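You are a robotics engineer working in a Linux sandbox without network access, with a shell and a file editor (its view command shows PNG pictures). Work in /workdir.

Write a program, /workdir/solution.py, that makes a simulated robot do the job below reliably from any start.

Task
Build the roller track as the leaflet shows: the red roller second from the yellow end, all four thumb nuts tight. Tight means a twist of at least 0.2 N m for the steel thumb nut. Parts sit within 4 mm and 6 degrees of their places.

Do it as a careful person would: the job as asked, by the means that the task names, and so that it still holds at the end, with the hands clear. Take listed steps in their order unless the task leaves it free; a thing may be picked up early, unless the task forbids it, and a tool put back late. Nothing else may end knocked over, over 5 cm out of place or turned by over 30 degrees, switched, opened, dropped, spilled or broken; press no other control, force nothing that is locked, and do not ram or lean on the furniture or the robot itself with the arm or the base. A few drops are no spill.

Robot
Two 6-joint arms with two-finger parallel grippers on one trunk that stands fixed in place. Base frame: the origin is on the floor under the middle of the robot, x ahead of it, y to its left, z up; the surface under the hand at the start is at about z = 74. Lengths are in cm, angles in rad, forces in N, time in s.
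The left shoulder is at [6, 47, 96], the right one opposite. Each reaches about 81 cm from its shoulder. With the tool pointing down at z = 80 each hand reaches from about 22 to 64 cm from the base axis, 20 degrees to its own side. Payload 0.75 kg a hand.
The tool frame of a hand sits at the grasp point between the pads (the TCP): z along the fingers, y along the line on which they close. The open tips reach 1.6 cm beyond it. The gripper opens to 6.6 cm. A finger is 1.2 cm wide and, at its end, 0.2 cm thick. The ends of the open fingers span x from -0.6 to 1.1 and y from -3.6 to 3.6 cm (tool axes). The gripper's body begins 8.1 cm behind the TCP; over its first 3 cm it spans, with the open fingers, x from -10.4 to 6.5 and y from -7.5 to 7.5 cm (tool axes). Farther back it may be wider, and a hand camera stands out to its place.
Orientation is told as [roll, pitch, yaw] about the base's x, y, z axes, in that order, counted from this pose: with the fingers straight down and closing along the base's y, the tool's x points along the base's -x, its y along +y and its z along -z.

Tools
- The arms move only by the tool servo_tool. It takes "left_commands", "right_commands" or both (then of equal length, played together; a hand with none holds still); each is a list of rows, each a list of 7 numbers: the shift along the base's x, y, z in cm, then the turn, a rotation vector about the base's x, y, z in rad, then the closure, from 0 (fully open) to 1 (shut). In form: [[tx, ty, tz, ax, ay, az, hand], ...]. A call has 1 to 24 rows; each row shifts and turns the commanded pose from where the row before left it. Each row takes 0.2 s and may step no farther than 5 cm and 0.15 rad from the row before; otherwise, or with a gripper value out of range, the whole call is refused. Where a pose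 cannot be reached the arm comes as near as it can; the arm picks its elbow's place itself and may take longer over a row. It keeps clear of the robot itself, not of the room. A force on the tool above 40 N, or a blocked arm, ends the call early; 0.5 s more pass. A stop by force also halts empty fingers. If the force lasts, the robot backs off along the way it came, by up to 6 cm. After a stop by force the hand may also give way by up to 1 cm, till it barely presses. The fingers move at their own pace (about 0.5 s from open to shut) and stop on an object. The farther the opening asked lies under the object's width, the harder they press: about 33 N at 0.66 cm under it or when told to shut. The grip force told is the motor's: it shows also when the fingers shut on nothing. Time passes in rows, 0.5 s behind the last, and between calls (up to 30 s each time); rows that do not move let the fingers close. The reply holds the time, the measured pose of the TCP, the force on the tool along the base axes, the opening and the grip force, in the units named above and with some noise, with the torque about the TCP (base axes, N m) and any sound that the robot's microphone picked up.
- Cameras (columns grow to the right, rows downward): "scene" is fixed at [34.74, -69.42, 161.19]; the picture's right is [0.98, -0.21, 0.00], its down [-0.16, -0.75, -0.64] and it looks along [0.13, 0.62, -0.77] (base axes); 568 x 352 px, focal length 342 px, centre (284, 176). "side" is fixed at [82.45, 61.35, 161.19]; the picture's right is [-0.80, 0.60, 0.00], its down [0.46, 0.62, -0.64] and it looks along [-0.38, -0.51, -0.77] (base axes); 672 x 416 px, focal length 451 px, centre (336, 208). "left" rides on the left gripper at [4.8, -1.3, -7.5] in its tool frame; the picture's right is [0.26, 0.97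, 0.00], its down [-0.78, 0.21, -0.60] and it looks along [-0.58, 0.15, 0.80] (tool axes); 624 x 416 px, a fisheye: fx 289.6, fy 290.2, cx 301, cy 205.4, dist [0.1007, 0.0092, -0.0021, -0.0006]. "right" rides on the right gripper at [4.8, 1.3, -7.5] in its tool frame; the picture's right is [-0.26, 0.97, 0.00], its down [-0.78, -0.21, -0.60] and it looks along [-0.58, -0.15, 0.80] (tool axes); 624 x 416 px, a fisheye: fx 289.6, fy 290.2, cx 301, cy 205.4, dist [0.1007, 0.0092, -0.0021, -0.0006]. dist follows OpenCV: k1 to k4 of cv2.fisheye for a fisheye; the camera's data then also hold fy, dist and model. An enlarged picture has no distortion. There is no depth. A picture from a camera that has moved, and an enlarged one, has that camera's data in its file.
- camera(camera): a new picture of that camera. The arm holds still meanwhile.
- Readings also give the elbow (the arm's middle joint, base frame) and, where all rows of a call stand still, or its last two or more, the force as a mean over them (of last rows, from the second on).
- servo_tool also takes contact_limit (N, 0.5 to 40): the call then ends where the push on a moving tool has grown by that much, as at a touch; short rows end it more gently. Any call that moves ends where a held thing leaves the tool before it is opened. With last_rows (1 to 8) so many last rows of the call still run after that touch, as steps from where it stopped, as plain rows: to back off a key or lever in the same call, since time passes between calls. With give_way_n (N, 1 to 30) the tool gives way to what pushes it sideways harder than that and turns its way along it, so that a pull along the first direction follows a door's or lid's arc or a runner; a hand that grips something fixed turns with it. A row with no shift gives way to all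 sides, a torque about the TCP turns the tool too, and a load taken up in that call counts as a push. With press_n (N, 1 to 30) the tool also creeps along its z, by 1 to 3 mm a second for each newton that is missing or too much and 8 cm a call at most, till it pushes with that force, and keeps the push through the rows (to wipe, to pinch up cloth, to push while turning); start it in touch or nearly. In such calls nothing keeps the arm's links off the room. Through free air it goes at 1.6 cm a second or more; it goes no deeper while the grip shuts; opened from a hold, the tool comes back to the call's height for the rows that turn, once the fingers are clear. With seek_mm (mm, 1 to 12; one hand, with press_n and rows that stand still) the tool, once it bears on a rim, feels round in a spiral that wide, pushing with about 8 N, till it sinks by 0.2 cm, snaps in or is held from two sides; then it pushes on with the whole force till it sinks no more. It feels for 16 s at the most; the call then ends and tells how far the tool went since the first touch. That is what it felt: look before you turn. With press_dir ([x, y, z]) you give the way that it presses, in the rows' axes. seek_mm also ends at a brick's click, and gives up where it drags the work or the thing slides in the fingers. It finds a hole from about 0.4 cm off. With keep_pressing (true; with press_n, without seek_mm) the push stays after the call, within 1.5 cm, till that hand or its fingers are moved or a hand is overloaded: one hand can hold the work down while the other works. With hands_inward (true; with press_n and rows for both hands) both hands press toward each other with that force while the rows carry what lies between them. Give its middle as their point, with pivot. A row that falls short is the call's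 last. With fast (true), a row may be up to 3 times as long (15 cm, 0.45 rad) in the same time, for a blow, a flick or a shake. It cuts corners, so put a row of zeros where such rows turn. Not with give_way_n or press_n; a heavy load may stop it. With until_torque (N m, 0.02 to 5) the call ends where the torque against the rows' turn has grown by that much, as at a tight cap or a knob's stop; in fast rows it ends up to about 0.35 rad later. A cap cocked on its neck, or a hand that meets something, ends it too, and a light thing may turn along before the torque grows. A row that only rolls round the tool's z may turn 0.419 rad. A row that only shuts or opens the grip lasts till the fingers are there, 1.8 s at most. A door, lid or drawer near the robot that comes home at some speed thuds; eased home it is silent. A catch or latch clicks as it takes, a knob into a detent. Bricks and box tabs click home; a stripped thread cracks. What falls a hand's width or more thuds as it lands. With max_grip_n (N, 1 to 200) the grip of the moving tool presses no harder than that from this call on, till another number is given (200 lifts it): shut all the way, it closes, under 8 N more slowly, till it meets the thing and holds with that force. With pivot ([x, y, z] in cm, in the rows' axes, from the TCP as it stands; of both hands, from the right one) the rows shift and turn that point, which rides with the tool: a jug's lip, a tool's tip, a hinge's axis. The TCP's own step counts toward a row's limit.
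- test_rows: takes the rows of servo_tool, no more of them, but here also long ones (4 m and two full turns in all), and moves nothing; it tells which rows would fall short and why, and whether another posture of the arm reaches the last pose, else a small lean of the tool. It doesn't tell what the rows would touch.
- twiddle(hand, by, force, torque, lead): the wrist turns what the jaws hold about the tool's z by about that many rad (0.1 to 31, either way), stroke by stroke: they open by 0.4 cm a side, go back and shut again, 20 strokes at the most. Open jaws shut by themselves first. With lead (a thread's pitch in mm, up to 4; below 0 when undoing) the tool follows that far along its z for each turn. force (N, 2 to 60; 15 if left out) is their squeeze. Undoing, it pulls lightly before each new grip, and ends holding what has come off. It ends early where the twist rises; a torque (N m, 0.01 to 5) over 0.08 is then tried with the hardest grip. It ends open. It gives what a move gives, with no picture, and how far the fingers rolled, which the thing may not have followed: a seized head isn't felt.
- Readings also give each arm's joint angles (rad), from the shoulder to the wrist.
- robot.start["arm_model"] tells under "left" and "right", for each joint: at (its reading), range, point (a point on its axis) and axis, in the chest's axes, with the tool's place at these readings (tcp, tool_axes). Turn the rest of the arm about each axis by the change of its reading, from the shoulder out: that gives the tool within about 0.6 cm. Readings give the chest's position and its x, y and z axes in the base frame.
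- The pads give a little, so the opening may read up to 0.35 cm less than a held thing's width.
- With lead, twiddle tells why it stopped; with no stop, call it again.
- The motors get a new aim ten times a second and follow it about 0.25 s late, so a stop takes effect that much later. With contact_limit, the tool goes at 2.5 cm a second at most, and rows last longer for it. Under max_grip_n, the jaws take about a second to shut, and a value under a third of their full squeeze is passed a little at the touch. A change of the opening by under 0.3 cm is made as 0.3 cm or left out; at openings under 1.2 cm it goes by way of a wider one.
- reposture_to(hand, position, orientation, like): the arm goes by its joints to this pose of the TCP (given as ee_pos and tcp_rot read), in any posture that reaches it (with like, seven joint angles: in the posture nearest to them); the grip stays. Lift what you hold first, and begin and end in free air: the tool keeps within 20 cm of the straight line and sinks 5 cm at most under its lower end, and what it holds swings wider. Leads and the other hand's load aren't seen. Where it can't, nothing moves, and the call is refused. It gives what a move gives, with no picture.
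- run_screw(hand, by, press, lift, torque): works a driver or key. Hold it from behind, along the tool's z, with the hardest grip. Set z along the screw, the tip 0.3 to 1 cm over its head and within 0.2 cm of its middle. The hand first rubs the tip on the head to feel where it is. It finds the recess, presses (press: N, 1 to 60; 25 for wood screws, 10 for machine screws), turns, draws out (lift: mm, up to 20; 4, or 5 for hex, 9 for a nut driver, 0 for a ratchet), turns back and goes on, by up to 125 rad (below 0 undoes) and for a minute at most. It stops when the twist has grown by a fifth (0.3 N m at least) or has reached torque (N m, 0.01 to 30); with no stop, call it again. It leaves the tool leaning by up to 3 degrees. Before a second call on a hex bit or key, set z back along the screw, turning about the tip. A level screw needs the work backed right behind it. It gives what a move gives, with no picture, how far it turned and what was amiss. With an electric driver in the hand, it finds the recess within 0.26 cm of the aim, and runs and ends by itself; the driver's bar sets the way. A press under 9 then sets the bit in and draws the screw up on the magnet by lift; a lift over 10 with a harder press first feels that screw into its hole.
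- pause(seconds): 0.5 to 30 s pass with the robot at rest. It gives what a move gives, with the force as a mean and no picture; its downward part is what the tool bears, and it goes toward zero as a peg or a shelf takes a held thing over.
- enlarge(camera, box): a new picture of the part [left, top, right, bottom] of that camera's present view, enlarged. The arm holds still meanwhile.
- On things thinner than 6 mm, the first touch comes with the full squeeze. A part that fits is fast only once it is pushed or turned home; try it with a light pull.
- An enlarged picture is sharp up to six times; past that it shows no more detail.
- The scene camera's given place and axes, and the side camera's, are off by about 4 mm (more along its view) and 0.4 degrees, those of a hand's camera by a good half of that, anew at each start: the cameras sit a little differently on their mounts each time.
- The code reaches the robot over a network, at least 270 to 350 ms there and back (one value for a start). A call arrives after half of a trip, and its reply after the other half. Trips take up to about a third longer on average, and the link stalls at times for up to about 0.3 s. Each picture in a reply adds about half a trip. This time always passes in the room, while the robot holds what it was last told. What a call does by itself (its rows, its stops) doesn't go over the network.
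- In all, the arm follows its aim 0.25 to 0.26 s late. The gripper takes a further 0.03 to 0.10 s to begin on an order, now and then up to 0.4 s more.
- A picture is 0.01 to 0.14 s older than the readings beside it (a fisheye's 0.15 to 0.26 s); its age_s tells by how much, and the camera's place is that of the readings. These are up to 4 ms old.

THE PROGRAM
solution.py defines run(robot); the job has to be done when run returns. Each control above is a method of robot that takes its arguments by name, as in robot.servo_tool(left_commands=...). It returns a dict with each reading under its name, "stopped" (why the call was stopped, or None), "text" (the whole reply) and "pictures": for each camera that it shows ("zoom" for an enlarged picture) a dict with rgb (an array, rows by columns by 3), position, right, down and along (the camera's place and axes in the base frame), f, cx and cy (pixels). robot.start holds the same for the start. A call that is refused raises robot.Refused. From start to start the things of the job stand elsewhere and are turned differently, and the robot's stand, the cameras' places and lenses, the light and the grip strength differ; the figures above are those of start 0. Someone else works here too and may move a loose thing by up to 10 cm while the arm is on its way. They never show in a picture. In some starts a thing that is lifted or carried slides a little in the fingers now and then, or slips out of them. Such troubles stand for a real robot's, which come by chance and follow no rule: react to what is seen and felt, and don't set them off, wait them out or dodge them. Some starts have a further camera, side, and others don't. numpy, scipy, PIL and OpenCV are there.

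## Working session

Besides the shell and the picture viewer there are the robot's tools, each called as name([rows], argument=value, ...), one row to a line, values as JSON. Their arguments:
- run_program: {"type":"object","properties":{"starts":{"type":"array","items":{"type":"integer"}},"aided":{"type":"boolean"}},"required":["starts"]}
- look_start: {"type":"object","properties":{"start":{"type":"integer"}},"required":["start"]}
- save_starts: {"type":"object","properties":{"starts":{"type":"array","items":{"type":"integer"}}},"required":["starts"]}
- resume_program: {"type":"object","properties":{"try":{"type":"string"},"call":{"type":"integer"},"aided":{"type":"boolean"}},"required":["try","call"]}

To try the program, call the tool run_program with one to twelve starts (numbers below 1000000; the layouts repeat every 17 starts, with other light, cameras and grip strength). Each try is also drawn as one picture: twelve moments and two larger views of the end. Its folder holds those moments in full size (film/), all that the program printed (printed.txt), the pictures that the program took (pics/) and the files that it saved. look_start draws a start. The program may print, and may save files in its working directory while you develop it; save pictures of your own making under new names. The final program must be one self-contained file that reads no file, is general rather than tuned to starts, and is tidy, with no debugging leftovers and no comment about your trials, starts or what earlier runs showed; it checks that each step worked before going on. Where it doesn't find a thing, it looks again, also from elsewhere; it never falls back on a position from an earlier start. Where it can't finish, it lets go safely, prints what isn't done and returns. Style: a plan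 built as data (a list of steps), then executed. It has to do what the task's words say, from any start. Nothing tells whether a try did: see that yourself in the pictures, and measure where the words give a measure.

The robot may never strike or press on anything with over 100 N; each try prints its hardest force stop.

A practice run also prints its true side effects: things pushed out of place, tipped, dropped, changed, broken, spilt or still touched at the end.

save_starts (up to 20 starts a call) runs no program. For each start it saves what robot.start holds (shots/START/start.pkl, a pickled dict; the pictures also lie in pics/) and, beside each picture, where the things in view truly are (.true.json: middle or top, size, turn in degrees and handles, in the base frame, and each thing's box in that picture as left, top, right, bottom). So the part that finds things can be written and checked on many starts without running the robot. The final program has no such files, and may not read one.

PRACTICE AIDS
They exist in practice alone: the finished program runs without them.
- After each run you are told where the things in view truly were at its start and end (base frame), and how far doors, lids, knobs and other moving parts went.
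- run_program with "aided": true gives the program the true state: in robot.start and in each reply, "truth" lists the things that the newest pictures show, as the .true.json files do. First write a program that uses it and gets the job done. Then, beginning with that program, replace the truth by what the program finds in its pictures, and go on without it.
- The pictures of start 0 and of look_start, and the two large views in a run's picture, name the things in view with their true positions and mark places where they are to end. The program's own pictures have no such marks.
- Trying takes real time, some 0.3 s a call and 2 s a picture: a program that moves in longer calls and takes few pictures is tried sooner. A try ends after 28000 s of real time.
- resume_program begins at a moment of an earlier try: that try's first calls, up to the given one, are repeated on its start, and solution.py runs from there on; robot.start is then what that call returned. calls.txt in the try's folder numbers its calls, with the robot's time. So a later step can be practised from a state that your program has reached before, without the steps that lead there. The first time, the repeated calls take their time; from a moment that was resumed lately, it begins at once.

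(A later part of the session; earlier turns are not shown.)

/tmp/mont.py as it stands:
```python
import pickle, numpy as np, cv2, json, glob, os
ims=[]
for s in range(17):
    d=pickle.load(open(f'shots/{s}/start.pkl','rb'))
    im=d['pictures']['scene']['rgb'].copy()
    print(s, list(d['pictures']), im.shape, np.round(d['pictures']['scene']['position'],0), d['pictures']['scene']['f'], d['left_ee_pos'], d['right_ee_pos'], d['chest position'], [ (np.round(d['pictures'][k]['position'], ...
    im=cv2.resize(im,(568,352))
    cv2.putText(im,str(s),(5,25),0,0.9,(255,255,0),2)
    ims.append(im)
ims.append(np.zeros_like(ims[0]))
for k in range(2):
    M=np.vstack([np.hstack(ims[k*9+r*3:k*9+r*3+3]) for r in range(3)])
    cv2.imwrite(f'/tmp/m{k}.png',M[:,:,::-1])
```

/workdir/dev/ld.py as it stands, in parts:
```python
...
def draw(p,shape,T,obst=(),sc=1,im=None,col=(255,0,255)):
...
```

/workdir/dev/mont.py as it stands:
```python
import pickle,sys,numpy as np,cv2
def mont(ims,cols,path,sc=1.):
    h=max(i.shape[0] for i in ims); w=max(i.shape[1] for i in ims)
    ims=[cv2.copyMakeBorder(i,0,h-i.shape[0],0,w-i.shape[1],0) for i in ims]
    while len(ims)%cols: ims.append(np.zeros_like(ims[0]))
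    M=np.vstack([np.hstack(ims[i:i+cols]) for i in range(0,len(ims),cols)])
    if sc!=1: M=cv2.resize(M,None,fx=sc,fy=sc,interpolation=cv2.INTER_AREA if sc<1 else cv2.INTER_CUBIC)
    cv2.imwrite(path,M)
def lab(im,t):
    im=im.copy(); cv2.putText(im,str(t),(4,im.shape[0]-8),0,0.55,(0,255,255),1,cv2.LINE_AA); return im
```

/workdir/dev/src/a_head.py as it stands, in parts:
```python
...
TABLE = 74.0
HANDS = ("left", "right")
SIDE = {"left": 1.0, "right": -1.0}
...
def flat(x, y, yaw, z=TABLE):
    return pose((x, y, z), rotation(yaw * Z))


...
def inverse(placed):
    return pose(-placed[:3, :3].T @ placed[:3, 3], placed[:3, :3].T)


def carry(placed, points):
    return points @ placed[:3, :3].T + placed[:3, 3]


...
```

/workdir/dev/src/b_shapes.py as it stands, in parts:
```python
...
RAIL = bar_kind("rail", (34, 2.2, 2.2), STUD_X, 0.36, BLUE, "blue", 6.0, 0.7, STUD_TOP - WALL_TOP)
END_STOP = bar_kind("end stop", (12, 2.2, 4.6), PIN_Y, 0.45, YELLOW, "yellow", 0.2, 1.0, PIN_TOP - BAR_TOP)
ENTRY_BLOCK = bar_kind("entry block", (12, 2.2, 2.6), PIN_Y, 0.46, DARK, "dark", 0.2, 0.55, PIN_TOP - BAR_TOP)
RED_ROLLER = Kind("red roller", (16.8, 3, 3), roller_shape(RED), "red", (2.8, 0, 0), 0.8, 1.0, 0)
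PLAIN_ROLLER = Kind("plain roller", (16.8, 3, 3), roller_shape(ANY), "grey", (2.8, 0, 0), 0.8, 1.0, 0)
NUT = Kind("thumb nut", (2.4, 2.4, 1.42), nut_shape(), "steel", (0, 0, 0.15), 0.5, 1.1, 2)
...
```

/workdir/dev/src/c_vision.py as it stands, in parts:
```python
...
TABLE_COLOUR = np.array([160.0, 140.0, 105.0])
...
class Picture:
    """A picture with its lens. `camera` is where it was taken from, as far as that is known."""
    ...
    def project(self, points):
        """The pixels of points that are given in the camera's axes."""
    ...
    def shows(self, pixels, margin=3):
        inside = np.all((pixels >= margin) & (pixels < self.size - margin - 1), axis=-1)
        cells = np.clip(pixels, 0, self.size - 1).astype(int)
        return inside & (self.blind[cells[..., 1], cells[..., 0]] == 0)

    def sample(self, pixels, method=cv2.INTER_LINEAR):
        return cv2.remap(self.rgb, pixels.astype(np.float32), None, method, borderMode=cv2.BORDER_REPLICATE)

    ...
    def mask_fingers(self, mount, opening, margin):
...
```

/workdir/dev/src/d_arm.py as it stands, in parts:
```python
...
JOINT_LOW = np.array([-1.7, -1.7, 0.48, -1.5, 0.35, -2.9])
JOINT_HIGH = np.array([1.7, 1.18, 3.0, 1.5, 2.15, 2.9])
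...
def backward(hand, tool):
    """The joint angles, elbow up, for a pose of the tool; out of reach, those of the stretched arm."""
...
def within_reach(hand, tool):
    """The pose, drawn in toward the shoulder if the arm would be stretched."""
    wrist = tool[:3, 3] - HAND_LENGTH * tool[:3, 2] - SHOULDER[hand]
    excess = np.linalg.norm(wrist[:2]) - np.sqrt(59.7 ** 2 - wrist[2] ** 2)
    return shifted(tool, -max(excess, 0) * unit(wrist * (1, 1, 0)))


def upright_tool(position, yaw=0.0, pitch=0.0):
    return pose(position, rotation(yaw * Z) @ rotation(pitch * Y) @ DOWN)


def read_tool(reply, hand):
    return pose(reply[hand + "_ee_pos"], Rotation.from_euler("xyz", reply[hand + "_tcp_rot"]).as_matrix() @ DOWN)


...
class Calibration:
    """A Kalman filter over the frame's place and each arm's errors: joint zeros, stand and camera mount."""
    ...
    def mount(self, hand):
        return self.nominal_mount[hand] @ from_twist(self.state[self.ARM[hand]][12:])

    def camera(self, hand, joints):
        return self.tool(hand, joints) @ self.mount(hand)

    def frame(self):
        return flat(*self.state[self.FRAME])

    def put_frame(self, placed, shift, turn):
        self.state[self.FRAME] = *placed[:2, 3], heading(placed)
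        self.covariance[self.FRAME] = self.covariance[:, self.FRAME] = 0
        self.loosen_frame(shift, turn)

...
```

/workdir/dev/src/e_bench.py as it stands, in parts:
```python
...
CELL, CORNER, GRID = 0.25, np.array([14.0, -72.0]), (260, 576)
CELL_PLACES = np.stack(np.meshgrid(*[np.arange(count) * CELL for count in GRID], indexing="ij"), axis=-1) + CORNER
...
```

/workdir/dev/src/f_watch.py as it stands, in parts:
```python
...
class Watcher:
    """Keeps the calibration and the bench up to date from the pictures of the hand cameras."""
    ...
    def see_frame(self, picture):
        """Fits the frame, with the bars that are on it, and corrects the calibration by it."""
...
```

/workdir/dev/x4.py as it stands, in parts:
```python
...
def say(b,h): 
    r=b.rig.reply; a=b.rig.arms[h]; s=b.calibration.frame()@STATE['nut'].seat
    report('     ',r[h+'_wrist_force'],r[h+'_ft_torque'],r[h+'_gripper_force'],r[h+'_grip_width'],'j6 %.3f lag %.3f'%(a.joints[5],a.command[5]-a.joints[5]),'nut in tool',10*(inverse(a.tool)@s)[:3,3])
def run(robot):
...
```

```bash
cd /workdir/dev; cat ../runs/016_start105/report.txt | cut -c1-230
```

```text
 384  773.1   frame right q 0.81 n 144 [-0.6  0.5  0.3  2.1  0.7  4.5]
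 389  779.9       [1.3, 1.2, -1.6] [0.11, -0.22, 0.03] 27.2 2.32 j6 -0.487 lag 0.004 nut in tool [-0.1  0.4 14.8]
 390  779.9    grip [([45.1, -10.3, 81.7], 1.0, 0)] j6 -0.49 open 2.32
 391  781.8       [4.5, 2.6, -3.3] [0.0, 0.03, 0.1] 26.8 2.32 j6 -0.451 lag 0.017 nut in tool [-0.1  0.4 14.8]
 392  783.1       [2.1, 2.8, -3.3] [-0.02, 0.09, 0.12] 27.1 2.32 j6 -0.404 lag 0.020 nut in tool [-0.1  0.4 14.8]
 393  784.3       [3.6, 2.4, -4.0] [-0.01, 0.11, 0.13] 26.9 2.32 j6 -0.353 lag 0.020 nut in tool [-0.1  0.4 14.8]
 394  784.3     [([45.1, -10.3, 81.7], -7.0, 0)] j6 -0.35 open 2.32
 395  786.2       [3.0, 3.1, -3.3] [0.02, 0.09, 0.18] 27.1 2.32 j6 -0.308 lag 0.024 nut in tool [-0.2  0.4 14.8]
 396  787.5       [8.1, 8.1, -1.9] [-0.09, 0.17, 0.21] 26.0 2.32 j6 -0.255 lag 0.021 nut in tool [-0.1  0.5 14.8]
 397  788.8       [-0.3, -0.9, -2.3] [0.19, -0.13, 0.24] 26.7 2.32 j6 -0.208 lag 0.024 nut in tool [-0.2  0.5 14.8]
 398  788.8     [([45.1, -10.3, 81.7], -15.0, 0)] j6 -0.21 open 2.32
 399  790.8       [2.1, 1.6, -1.8] [0.12, -0.13, 0.25] 26.2 2.32 j6 -0.163 lag 0.029 nut in tool [-0.4  0.4 14.6]
 400  792.1       [-0.7, -1.2, -4.1] [0.19, -0.13, 0.26] 27.2 2.34 j6 -0.116 lag 0.033 nut in tool [-0.5  0.4 14.7]
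 401  793.4       [-0.9, -1.2, -2.2] [0.13, -0.08, 0.31] 27.5 2.34 j6 -0.067 lag 0.034 nut in tool [-0.7  0.5 14.7]
 402  793.4     [([45.1, -10.3, 81.7], -20.0, 0)] j6 -0.07 open 2.34
 403  795.2       [3.4, 3.4, -0.3] [-0.12, -0.11, 0.39] 27.3 2.34 j6 -0.024 lag 0.040 nut in tool [-0.8  0.6 14.7]
 404  796.5       [3.5, 2.8, -0.2] [-0.03, -0.13, 0.39] 27.0 2.34 j6 0.026 lag 0.040 nut in tool [-1.1  0.6 14.7]
 405  797.8       [-4.9, -5.6, -3.1] [0.08, -0.11, 0.27] 26.5 2.38 j6 0.086 lag 0.030 nut in tool [-1.7  0.5 14.8]
 406  797.8     [([45.1, -10.3, 81.7], -22.0, 0)] j6 0.09 open 2.38
 407  799.7       [8.2, 7.0, 0.6] [-0.18, 0.12, 0.32] 26.6 2.38 j6 0.122 lag 0.044 nut in tool [-1.8  0.6 14.7]
 408  801.0       [-0.5, 0.0, -0.4] [-0.01, -0.18, 0.26] 26.4 2.36 j6 0.185 lag 0.031 nut in tool [-2.7  0.5 14.8]
 409  802.3       [-3.3, -2.3, 0.2] [-0.01, -0.19, 0.33] 26.8 2.34 j6 0.234 lag 0.033 nut in tool [-3.1  0.4 14.8]
 410  802.3     [([45.1, -10.3, 81.7], -23.0, 0)] j6 0.23 open 2.34
 411  804.2       [-3.8, -2.8, 0.4] [-0.05, -0.14, 0.26] 27.2 2.32 j6 0.291 lag 0.025 nut in tool [-3.8  0.2 14.9]
 412  805.5       [-3.6, -2.9, 0.8] [0.13, 0.06, 0.25] 25.8 2.3 j6 0.337 lag 0.030 nut in tool [-4.1  0.2 14.9]
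 413  806.9       [0.5, 1.6, 0.0] [-0.19, 0.17, 0.29] 27.4 2.3 j6 0.381 lag 0.035 nut in tool [-4.5  0.5 15. ]
 414  806.9     [([45.1, -10.3, 81.7], -24.0, 0)] j6 0.38 open 2.30
 419  815.2       [2.0, 1.2, 2.7] [-0.11, 0.1, 0.04] 0.0 3.49 j6 -0.491 lag 0.004 nut in tool [-0.2  0.6 11.9]
 420  824.0 NOTE fingers rolled: 2.007 | strokes: 2
 420  824.0       [-9.7, -9.4, -0.1] [0.18, -0.07, -0.02] 0.2 3.78 j6 1.517 lag -2.004 nut in tool [-1.9  3.   8.4]
 421  824.0    twiddled [([45.1, -10.3, 81.7], -25.0, 0)] j6 1.52 open 3.78
```

```bash
cd /workdir/dev; cat t2.py | head -40; python - <<'E'
import pickle
def L(p):
    out=[]
    with open(p,'rb') as f:
        while 1:
            try: out.append(pickle.load(f))
            except EOFError: return out
l=L('../runs/005_start101/log.pkl'); print(len(l),type(l[0]),len(l[0]))
l=l[0] if len(l)==1 else l
for e in l[:8]: print({k:(type(v).__name__ if not isinstance(v,(str,int,float)) else v) for k,v in e.items()} if isinstance(e,dict) else [type(x) for x in e])
import glob
for d in ('010_start0','010_start109'):
    print(d)
E
```

```text
from k1 import *
SIG2=dict(SIG,off=np.array([.02,.008,.006,.055,.03,.045]),flex=SIG['flex']*0.3)
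def prior_cov(h,T):
    # waist offset goes with forearm roll
    F,_=build(h,T,SIG2); F[:,3]-=0.32*F[:,0]/0.02*0.055; F[:,0]*=0.4
    return F@F.T
if __name__=='__main__':
    F=frame_shape(); res={}; ims=[]
    for d in sorted(glob.glob('../runs/005*')):
        L=pickle.load(open(d+'/log.pkl','rb')); st=pickle.load(open(d+'/start.pkl','rb'))
        t=[t for t in st['truth'] if t['name']=='track frame'][0]; W=flat(*t['centre'][:2],np.radians(t['yaw'])); q=[]; t0=time.time()
        for l in L:
            if l['tag'].startswith('frame') or l['tag'].startswith('survey'):
                p=pic(l); h=l['cam']; T=tool(l['read'],h); G=inverse(T@mount0(h))@W; A=adjoint(inverse(G))
                f=search_shape(p,F,G,A@prior_cov(h,T)@A.T+spread((.3,.3,.01),(.001,.001,.01)))
                q.append(f.quality); res.setdefault(d,[]).append((l['cam'],l['tag'],l['read'],p.camera,f.placed,f.information,f.quality,f.count))
                if f.quality<0.55: ims.append(lab(draw(p,F,f.placed),d[-3:]+l['tag']+' %.2f'%f.quality))
        print(d[-3:],np.array(q),round(time.time()-t0,1))
    pickle.dump(res,open('/tmp/fits.pkl','wb'))
    if ims: mont(ims[:9],3,'/tmp/a.png')
1 <class 'list'> 56
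{'tag': 'survey0', 'cam': 'left', 'box': 'NoneType', 'pic': 'dict', 'read': 'dict', 'truth': 'list'}
{'tag': 'survey0', 'cam': 'right', 'box': 'NoneType', 'pic': 'dict', 'read': 'dict', 'truth': 'list'}
{'tag': 'survey1', 'cam': 'left', 'box': 'NoneType', 'pic': 'dict', 'read': 'dict', 'truth': 'list'}
{'tag': 'survey1', 'cam': 'right', 'box': 'NoneType', 'pic': 'dict', 'read': 'dict', 'truth': 'list'}
{'tag': 'grip0.33', 'cam': 'left', 'box': 'NoneType', 'pic': 'dict', 'read': 'dict', 'truth': 'list'}
{'tag': 'grip0.33', 'cam': 'right', 'box': 'NoneType', 'pic': 'dict', 'read': 'dict', 'truth': 'list'}
{'tag': 'grip0.66', 'cam': 'left', 'box': 'NoneType', 'pic': 'dict', 'read': 'dict', 'truth': 'list'}
{'tag': 'grip0.66', 'cam': 'right', 'box': 'NoneType', 'pic': 'dict', 'read': 'dict', 'truth': 'list'}
010_start0
010_start109
```

```bash
cd /workdir/dev; cat > o1.py <<'E'
from ld import *
def LOG(s): return pickle.load(open(f'../runs/005_start{s}/log.pkl','rb')),pickle.load(open(f'../runs/005_start{s}/start.pkl','rb'))
if __name__=='__main__':
    L,st=LOG(109); print([(l['tag'],l['cam'][0]) for l in L]); print(L[0]['pic'].keys(),type(L[0]['pic']['rgb']))
    ims=[]
    for s in (109,104):
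        L,st=LOG(s)
        for h in HANDS:
            for l in L:
                if l['tag'].startswith('survey') and l['cam']==h: ims.append(lab(l['pic']['rgb'][:,:,::-1] if l['pic']['rgb'].ndim==3 else cv2.imdecode(l['pic']['rgb'],1),f"{s} {h} {l['tag']}"))
    mont(ims,3,'/tmp/v.png',0.75)
E
python o1.py
```

```text
[('survey0', 'l'), ('survey0', 'r'), ('survey1', 'l'), ('survey1', 'r'), ('grip0.33', 'l'), ('grip0.33', 'r'), ('grip0.66', 'l'), ('grip0.66', 'r'), ('grip1.0', 'l'), ('grip1.0', 'r'), ('tips', 'l'), ('tips', 'r'), ('survey2', 'l'), ('survey2', 'r'), ('frame0', 'l'), ('frame1', 'l'), ('frame2', 'l'), ('frame3', 'l'), ('frame4', 'l'), ('frame5', 'l'), ('frame6', 'l'), ('frame7', 'l'), ('frame8', 'l'), ('frame0', 'r'), ('frame1', 'r'), ('frame2', 'r'), ('frame3', 'r'), ('frame4', 'r'), ('frame5', 'r'), ('frame6', 'r'), ('frame7', 'r'), ('frame8', 'r'), ('plain roller0', 'l'), ('plain roller1', 'l'), ('plain roller2', 'l'), ('plain rollerz', 'l'), ('brake roller0', 'l'), ('brake roller1', 'l'), ('brake roller2', 'l'), ('brake rollerz', 'l'), ('guide rail0', 'l'), ('guide rail1', 'l'), ('guide rail2', 'l'), ('guide railz', 'l'), ('end stop0', 'l'), ('end stop1', 'l'), ('end stop2', 'l'), ('end stopz', 'l'), ('entry block0', 'l'), ('entry block1', 'l'), ('entry block2', 'l'), ('entry blockz', 'l'), ('steel thumb nut0', 'r'), ('steel thumb nut1', 'r'), ('steel thumb nut2', 'r'), ('steel thumb nutz', 'r')]
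dict_keys(['position', 'right', 'down', 'along', 'f', 'cx', 'cy', 'fy', 'dist', 'model', 'age_s', 'rgb']) <class 'numpy.ndarray'>
```

View /tmp/v.png

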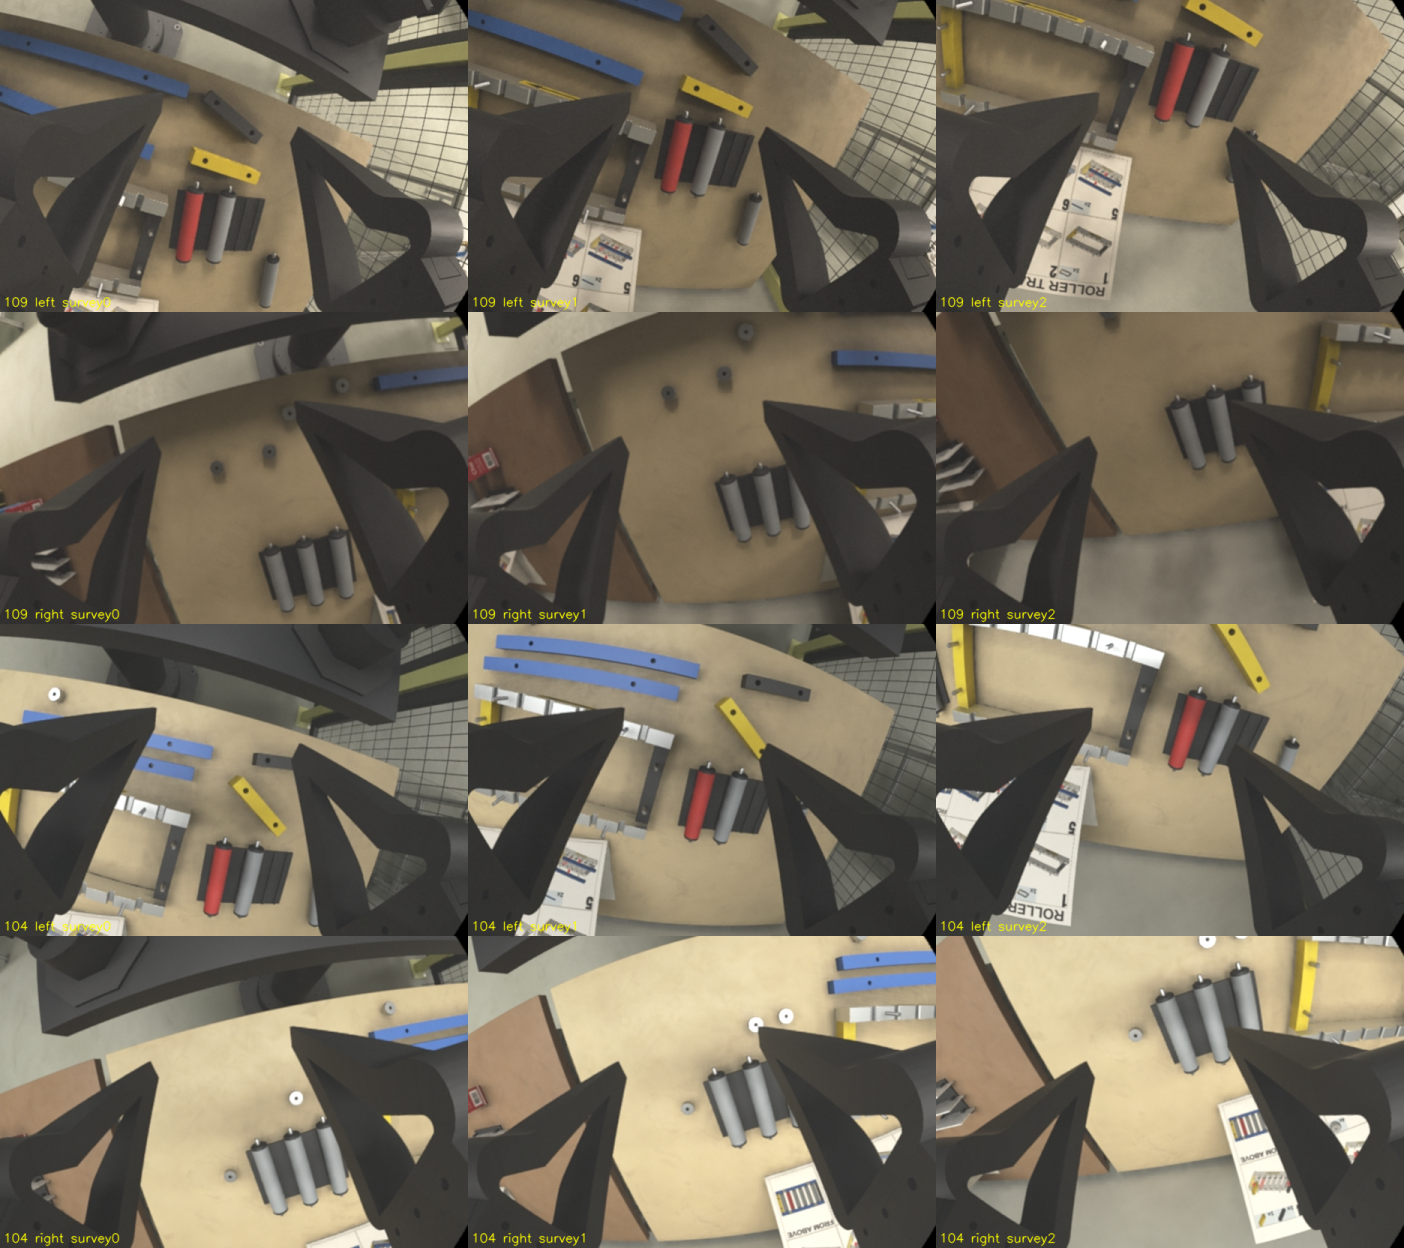

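```bash
cd /workdir/dev; cat > o2.py <<'E'
from o1 import *
report=lambda *a:None
import ld; ld.report=report
class R: pass
def mkpic(w,l):
    h=l['cam']; p=Picture(l['pic']); p.hand=h; p.joints=backward(h,read_tool(l['read'],h)); p.fits=[]
    p.mask_fingers(w.calibration.mount(h),l['read'][h+'_grip_width'],0.03); return p
def watcher(s,tags=('frame0','frame3','frame6')):
    L,st=LOG(s); r=R(); r.start=st; w=Watcher(r); t=[t for t in st['truth'] if t['name']=='track frame'][0]
    w.calibration.put_frame(flat(*t['centre'][:2],np.radians(t['yaw'])),.2,.01)
    for l in L:
        if l['tag'] in tags: w.see_frame(mkpic(w,l))
    for l in L:
        if l['tag'].startswith('survey'): w.see_frame(mkpic(w,l))
    return w,L,st
if __name__=='__main__':
    ims=[]
    for s in (109,104,101):
        w,L,st=watcher(s); row=[]
        for l in L:
            if l['tag'] in('survey1','grip1.0') and l['cam']=='left' and s==104: row.append(draw(mkpic(w,l),None,None))
        if row: mont(row,2,'/tmp/a.png')
        acc=[]
        for l in L:
            if l['tag'].startswith('survey') or l['tag']=='grip1.0':
                p=mkpic(w,l); P=np.dstack([CELL_PLACES,np.full(GRID,TABLE)]); C=carry(inverse(w.camera(p)),P); px=p.project(C)
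                o=p.sample(px); o[~p.shows(px)]=np.nan; acc.append(o/np.nanmedian(o[...,1])*130)
        ims.append(np.clip(np.nan_to_num(np.nanmedian(acc,axis=0)),0,255).astype(np.uint8)[::-1,::-1,::-1])
    mont(ims,1,'/tmp/v.png',1.6)
E
python o2.py 2>&1 | grep -v Warn
```

```text
  ims.append(np.clip(np.nan_to_num(np.nanmedian(acc,axis=0)),0,255).astype(np.uint8)[::-1,::-1,::-1])
```

View /tmp/a.png

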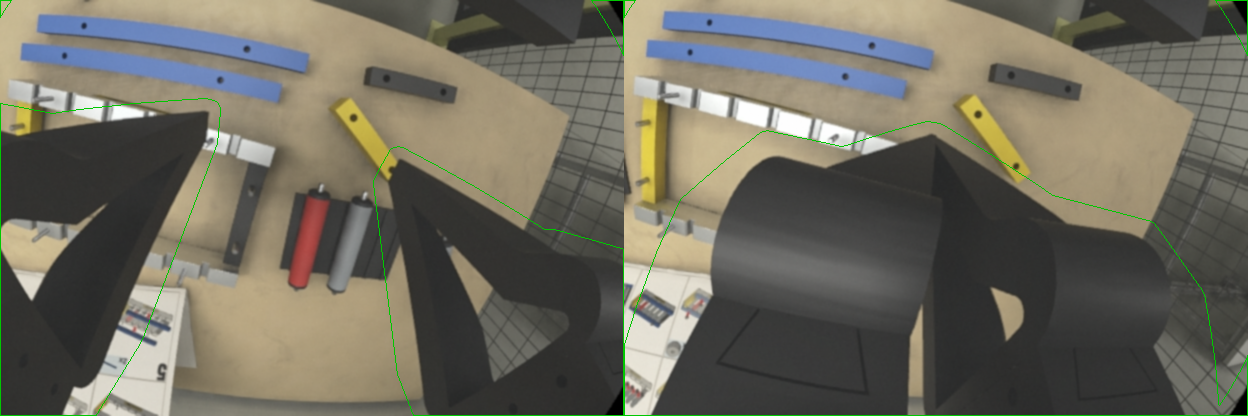

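View /tmp/v.png

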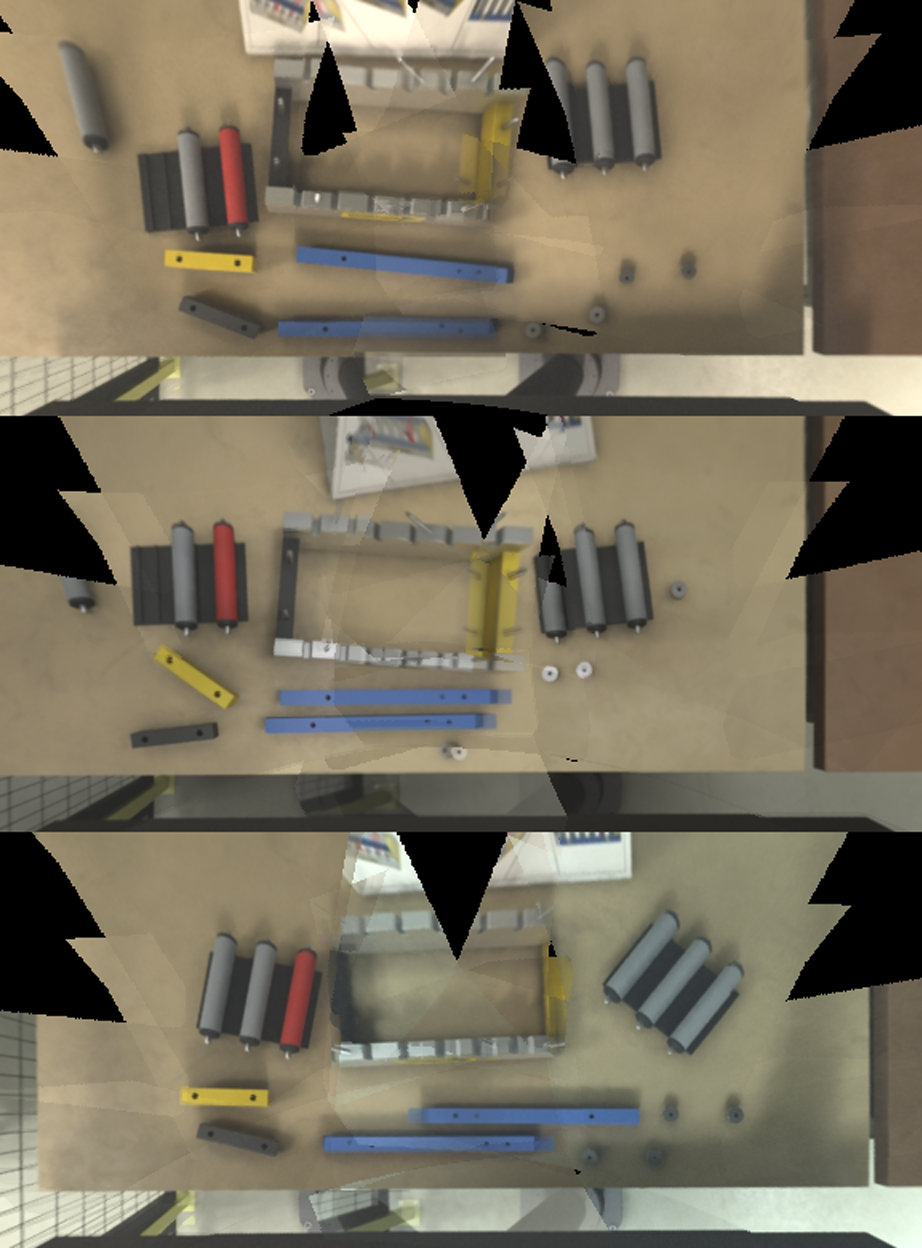

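```bash
cd /workdir/dev; cat > o3.py <<'E'
from o2 import *
NAMES={'guide rail':RAIL,'end stop':END_STOP,'entry block':ENTRY_BLOCK,'brake roller':RED_ROLLER,'plain roller':PLAIN_ROLLER,'steel thumb nut':NUT}
def true_place(t): return flat(*t['centre'][:2],np.radians(t['yaw']+(0 if t['name'] in('guide rail','track frame') else 90)),t['centre'][2])
def tone(rgb):
    l=np.log(rgb+4); return np.stack([l[...,2]-l[...,0],l[...,1]-(l[...,0]+l[...,2])/2,l[...,1]],-1)
if __name__=='__main__':
  S={}
  for s in range(101,113):
    w,L,st=watcher(s); pickle.dump(w.calibration,open(f'/tmp/cal{s}.pkl','wb'))
    for l in L:
        if l['tag'].startswith('survey'):
            p=mkpic(w,l); V=inverse(w.camera(p))
            def get(P):
                px=p.project(carry(V,P))[None]; return tone(p.sample(px))[p.shows(px)]
            g=np.dstack([CELL_PLACES,np.full(GRID,TABLE)])[52:190:3,85:490:3].reshape(-1,3); t=get(g); m=tone(TABLE_COLOUR)
            for r in (.25,.1,.06): m=np.median(t[np.hypot(*(t-m)[:,:2].T)<r],axis=0)
            S.setdefault('gain',[]).append(m[None]); S.setdefault('table',[]).append((t-m)[np.hypot(*(t-m)[:,:2].T)<.15])
            for t in st['truth']:
                if t['name'] in NAMES:
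                    k=NAMES[t['name']]; P=np.array([(x,0,k.size[2]/2) for x in np.linspace(-.2,.2,5)*k.size[0]]) if k is not NUT else np.array([(.7,0,.7),(-.7,0,.7),(0,.7,.7),(0,-.7,.7)])
                    v=get(carry(true_place(t),P))
                    if len(v)>2: S.setdefault(k.name,[]).append(np.median(v,axis=0)[None]-m)
            F=w.calibration.frame()
            for n,P in (('wall',[(x,y,4.8) for x in(-15,-5,0,5,15) for y in(-8.7,8.7)]),('ybar',[(15.8,y,3) for y in(-2,0,2)]),('dbar',[(-15.8,y,3) for y in(-2,0,2)])): S.setdefault(n,[]).append(get(carry(F,np.array(P,float)))-m)
  for k,v in S.items():
    v=np.concatenate(v); print('%-13s'%k,len(v),*[np.percentile(v[:,i],[1,10,50,90,99]) for i in range(3)])
E
python o3.py 2>&1 | grep -v Warn
```

```text
gain          72 [-0.42 -0.37 -0.3  -0.27 -0.2 ] [0.03 0.05 0.06 0.08 0.09] [4.65 4.73 4.97 5.25 5.35]
table         117777 [-0.04 -0.02  0.    0.04  0.12] [-0.03 -0.01 -0.    0.01  0.02] [-0.58 -0.24 -0.01  0.13  0.22]
plain roller  159 [0.29 0.3  0.31 0.32 0.33] [-0.05 -0.05 -0.05 -0.04 -0.04] [-0.18 -0.12 -0.06  0.04  0.12]
red roller    32 [-0.57 -0.56 -0.53 -0.5  -0.49] [-0.44 -0.43 -0.42 -0.41 -0.4 ] [-0.72 -0.65 -0.58 -0.49 -0.42]
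end stop      31 [-0.81 -0.75 -0.66 -0.53 -0.48] [0.24 0.26 0.31 0.34 0.38] [-0.1   0.02  0.24  0.38  0.41]
entry block   20 [0.26 0.26 0.27 0.28 0.28] [-0.06 -0.05 -0.05 -0.05 -0.04] [-0.64 -0.6  -0.44 -0.28 -0.22]
wall          154 [0.22 0.24 0.27 0.29 0.31] [-0.06 -0.06 -0.04 -0.03 -0.02] [-0.22 -0.1   0.12  0.43  0.54]
ybar          59 [-0.86 -0.83 -0.76 -0.64 -0.59] [0.27 0.29 0.37 0.4  0.42] [0.04 0.07 0.17 0.32 0.36]
dbar          69 [0.22 0.25 0.27 0.29 0.3 ] [-0.07 -0.06 -0.05 -0.04 -0.03] [-0.95 -0.81 -0.6  -0.53 -0.47]
rail          55 [0.67 0.83 0.92 0.97 1.  ] [-0.12 -0.12 -0.12 -0.11 -0.1 ] [-0.45 -0.37 -0.24 -0.08 -0.03]
thumb nut     98 [0.23 0.26 0.29 0.33 0.42] [-0.09 -0.08 -0.06 -0.04 -0.03] [-0.62 -0.42  0.28  0.45  0.54]
```

```bash
cd /workdir/dev; cat > o4.py <<'E'
from o2 import *
L,st=LOG(104); cal=Calibration(st); P=np.dstack([CELL_PLACES,np.full(GRID,TABLE+1)]); pics={}
for h in HANDS:
    p=Picture(st['pictures'][h]); p.mask_fingers(cal.mount(h),6.6,.03); pics[h]=p
def cover(views):
    W=np.zeros(GRID); N=np.zeros(GRID)
    for h in HANDS:
        s=SIDE[h]
        for x,y,z,yaw,pitch in views:
            T=upright_tool((x,y*s,z),yaw*s,pitch); q=backward(h,T)
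            if h=='left': print((x,y,z,yaw,pitch),q,np.linalg.norm((within_reach(h,T)-T)[:3,3]).round(1),(q<JOINT_LOW).any() or (q>JOINT_HIGH).any())
            C=T@cal.mount(h); V=carry(inverse(C),P); ok=pics[h].shows(pics[h].project(V))&(V[...,2]>0); w=((C[2,3]-75)/np.linalg.norm(V,axis=-1))
            W=np.maximum(W,ok*w); N+=ok*(w>.7)
    im=np.hstack([cv2.applyColorMap((np.clip((W-.6)/.4,0,1)*255).astype(np.uint8),2),cv2.applyColorMap((np.clip(N/5,0,1)*255).astype(np.uint8),2)])[::-1].copy()
    for x in (24,70): im[259-int((x-14)*4)]=255
    return im
ims=[cover([(x,y,103,-.26,p) for y in(15,42) for x,p in((30,.45),(36,.15),(42,-.1))]),
     cover([(x,y,103,-.26,p) for y in(14,44) for x,p in((28,.35),(32,0.05),(40,-.2))]),
     cover([(30,44,104,-.26,.35),(36,44,104,-.26,0),(44,44,104,-.26,-.2),(42,16,102,-.26,-.2),(34,14,104,-.26,0),(30,14,104,-.26,.3)]),
     cover([(30,42,105,-.26,.3),(42,42,105,-.26,-.05),(40,16,104,-.26,-.1),(30,14,105,-.26,.25)])]
mont(ims,1,'/tmp/v.png')
E
python o4.py
```

```text
(30, 15, 103, -0.26, 0.45) [0.81 0.4  1.18 0.25 1.94 0.6 ] 0.0 False
(36, 15, 103, -0.26, 0.15) [0.78 0.37 1.17 0.08 1.73 0.53] 0.0 False
(42, 15, 103, -0.26, -0.1) [ 0.75  0.37  1.16 -0.05  1.52  0.49] 0.0 False
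(30, 42, 103, -0.26, 0.45) [ 0.22 -0.08  1.83 -0.02  1.84 -0.04] 0.0 False
(36, 42, 103, -0.26, 0.15) [ 0.17 -0.08  1.77 -0.01  1.6  -0.09] 0.0 False
(42, 42, 103, -0.26, -0.1) [ 0.13 -0.05  1.73  0.01  1.36 -0.13] 0.0 False
(28, 14, 103, -0.26, 0.35) [0.88 0.32 1.28 0.21 1.82 0.65] 0.0 False
(32, 14, 103, -0.26, 0.05) [0.89 0.24 1.36 0.03 1.58 0.63] 0.0 False
(40, 14, 103, -0.26, -0.2) [ 0.81  0.28  1.31 -0.11  1.38  0.57] 0.0 False
(28, 44, 103, -0.26, 0.35) [ 0.16 -0.22  1.95 -0.03  1.76 -0.1 ] 0.0 False
(32, 44, 103, -0.26, 0.05) [ 0.12 -0.28  1.97 -0.01  1.5  -0.14] 0.0 False
(40, 44, 103, -0.26, -0.2) [ 0.07 -0.18  1.88  0.04  1.24 -0.2 ] 0.0 False
(30, 44, 104, -0.26, 0.35) [ 0.15 -0.16  1.85 -0.04  1.79 -0.11] 0.0 False
(36, 44, 104, -0.26, 0) [ 0.1  -0.19  1.85 -0.    1.48 -0.16] 0.0 False
(44, 44, 104, -0.26, -0.2) [ 0.06 -0.05  1.71  0.04  1.28 -0.21] 0.0 False
(42, 16, 102, -0.26, -0.2) [ 0.75  0.28  1.34 -0.1   1.34  0.5 ] 0.0 False
(34, 14, 104, -0.26, 0) [ 0.87  0.25  1.3  -0.    1.58  0.61] 0.0 False
(30, 14, 104, -0.26, 0.3) [0.86 0.34 1.21 0.17 1.84 0.63] 0.0 False
(30, 42, 105, -0.26, 0.3) [ 0.22 -0.18  1.83 -0.01  1.79 -0.04] 0.0 False
(42, 42, 105, -0.26, -0.05) [ 0.13 -0.02  1.63  0.01  1.48 -0.13] 0.0 False
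(40, 16, 104, -0.26, -0.1) [ 0.76  0.29  1.25 -0.05  1.51  0.5 ] 0.0 False
(30, 14, 105, -0.26, 0.25) [0.87 0.31 1.21 0.15 1.83 0.64] 0.0 False
```

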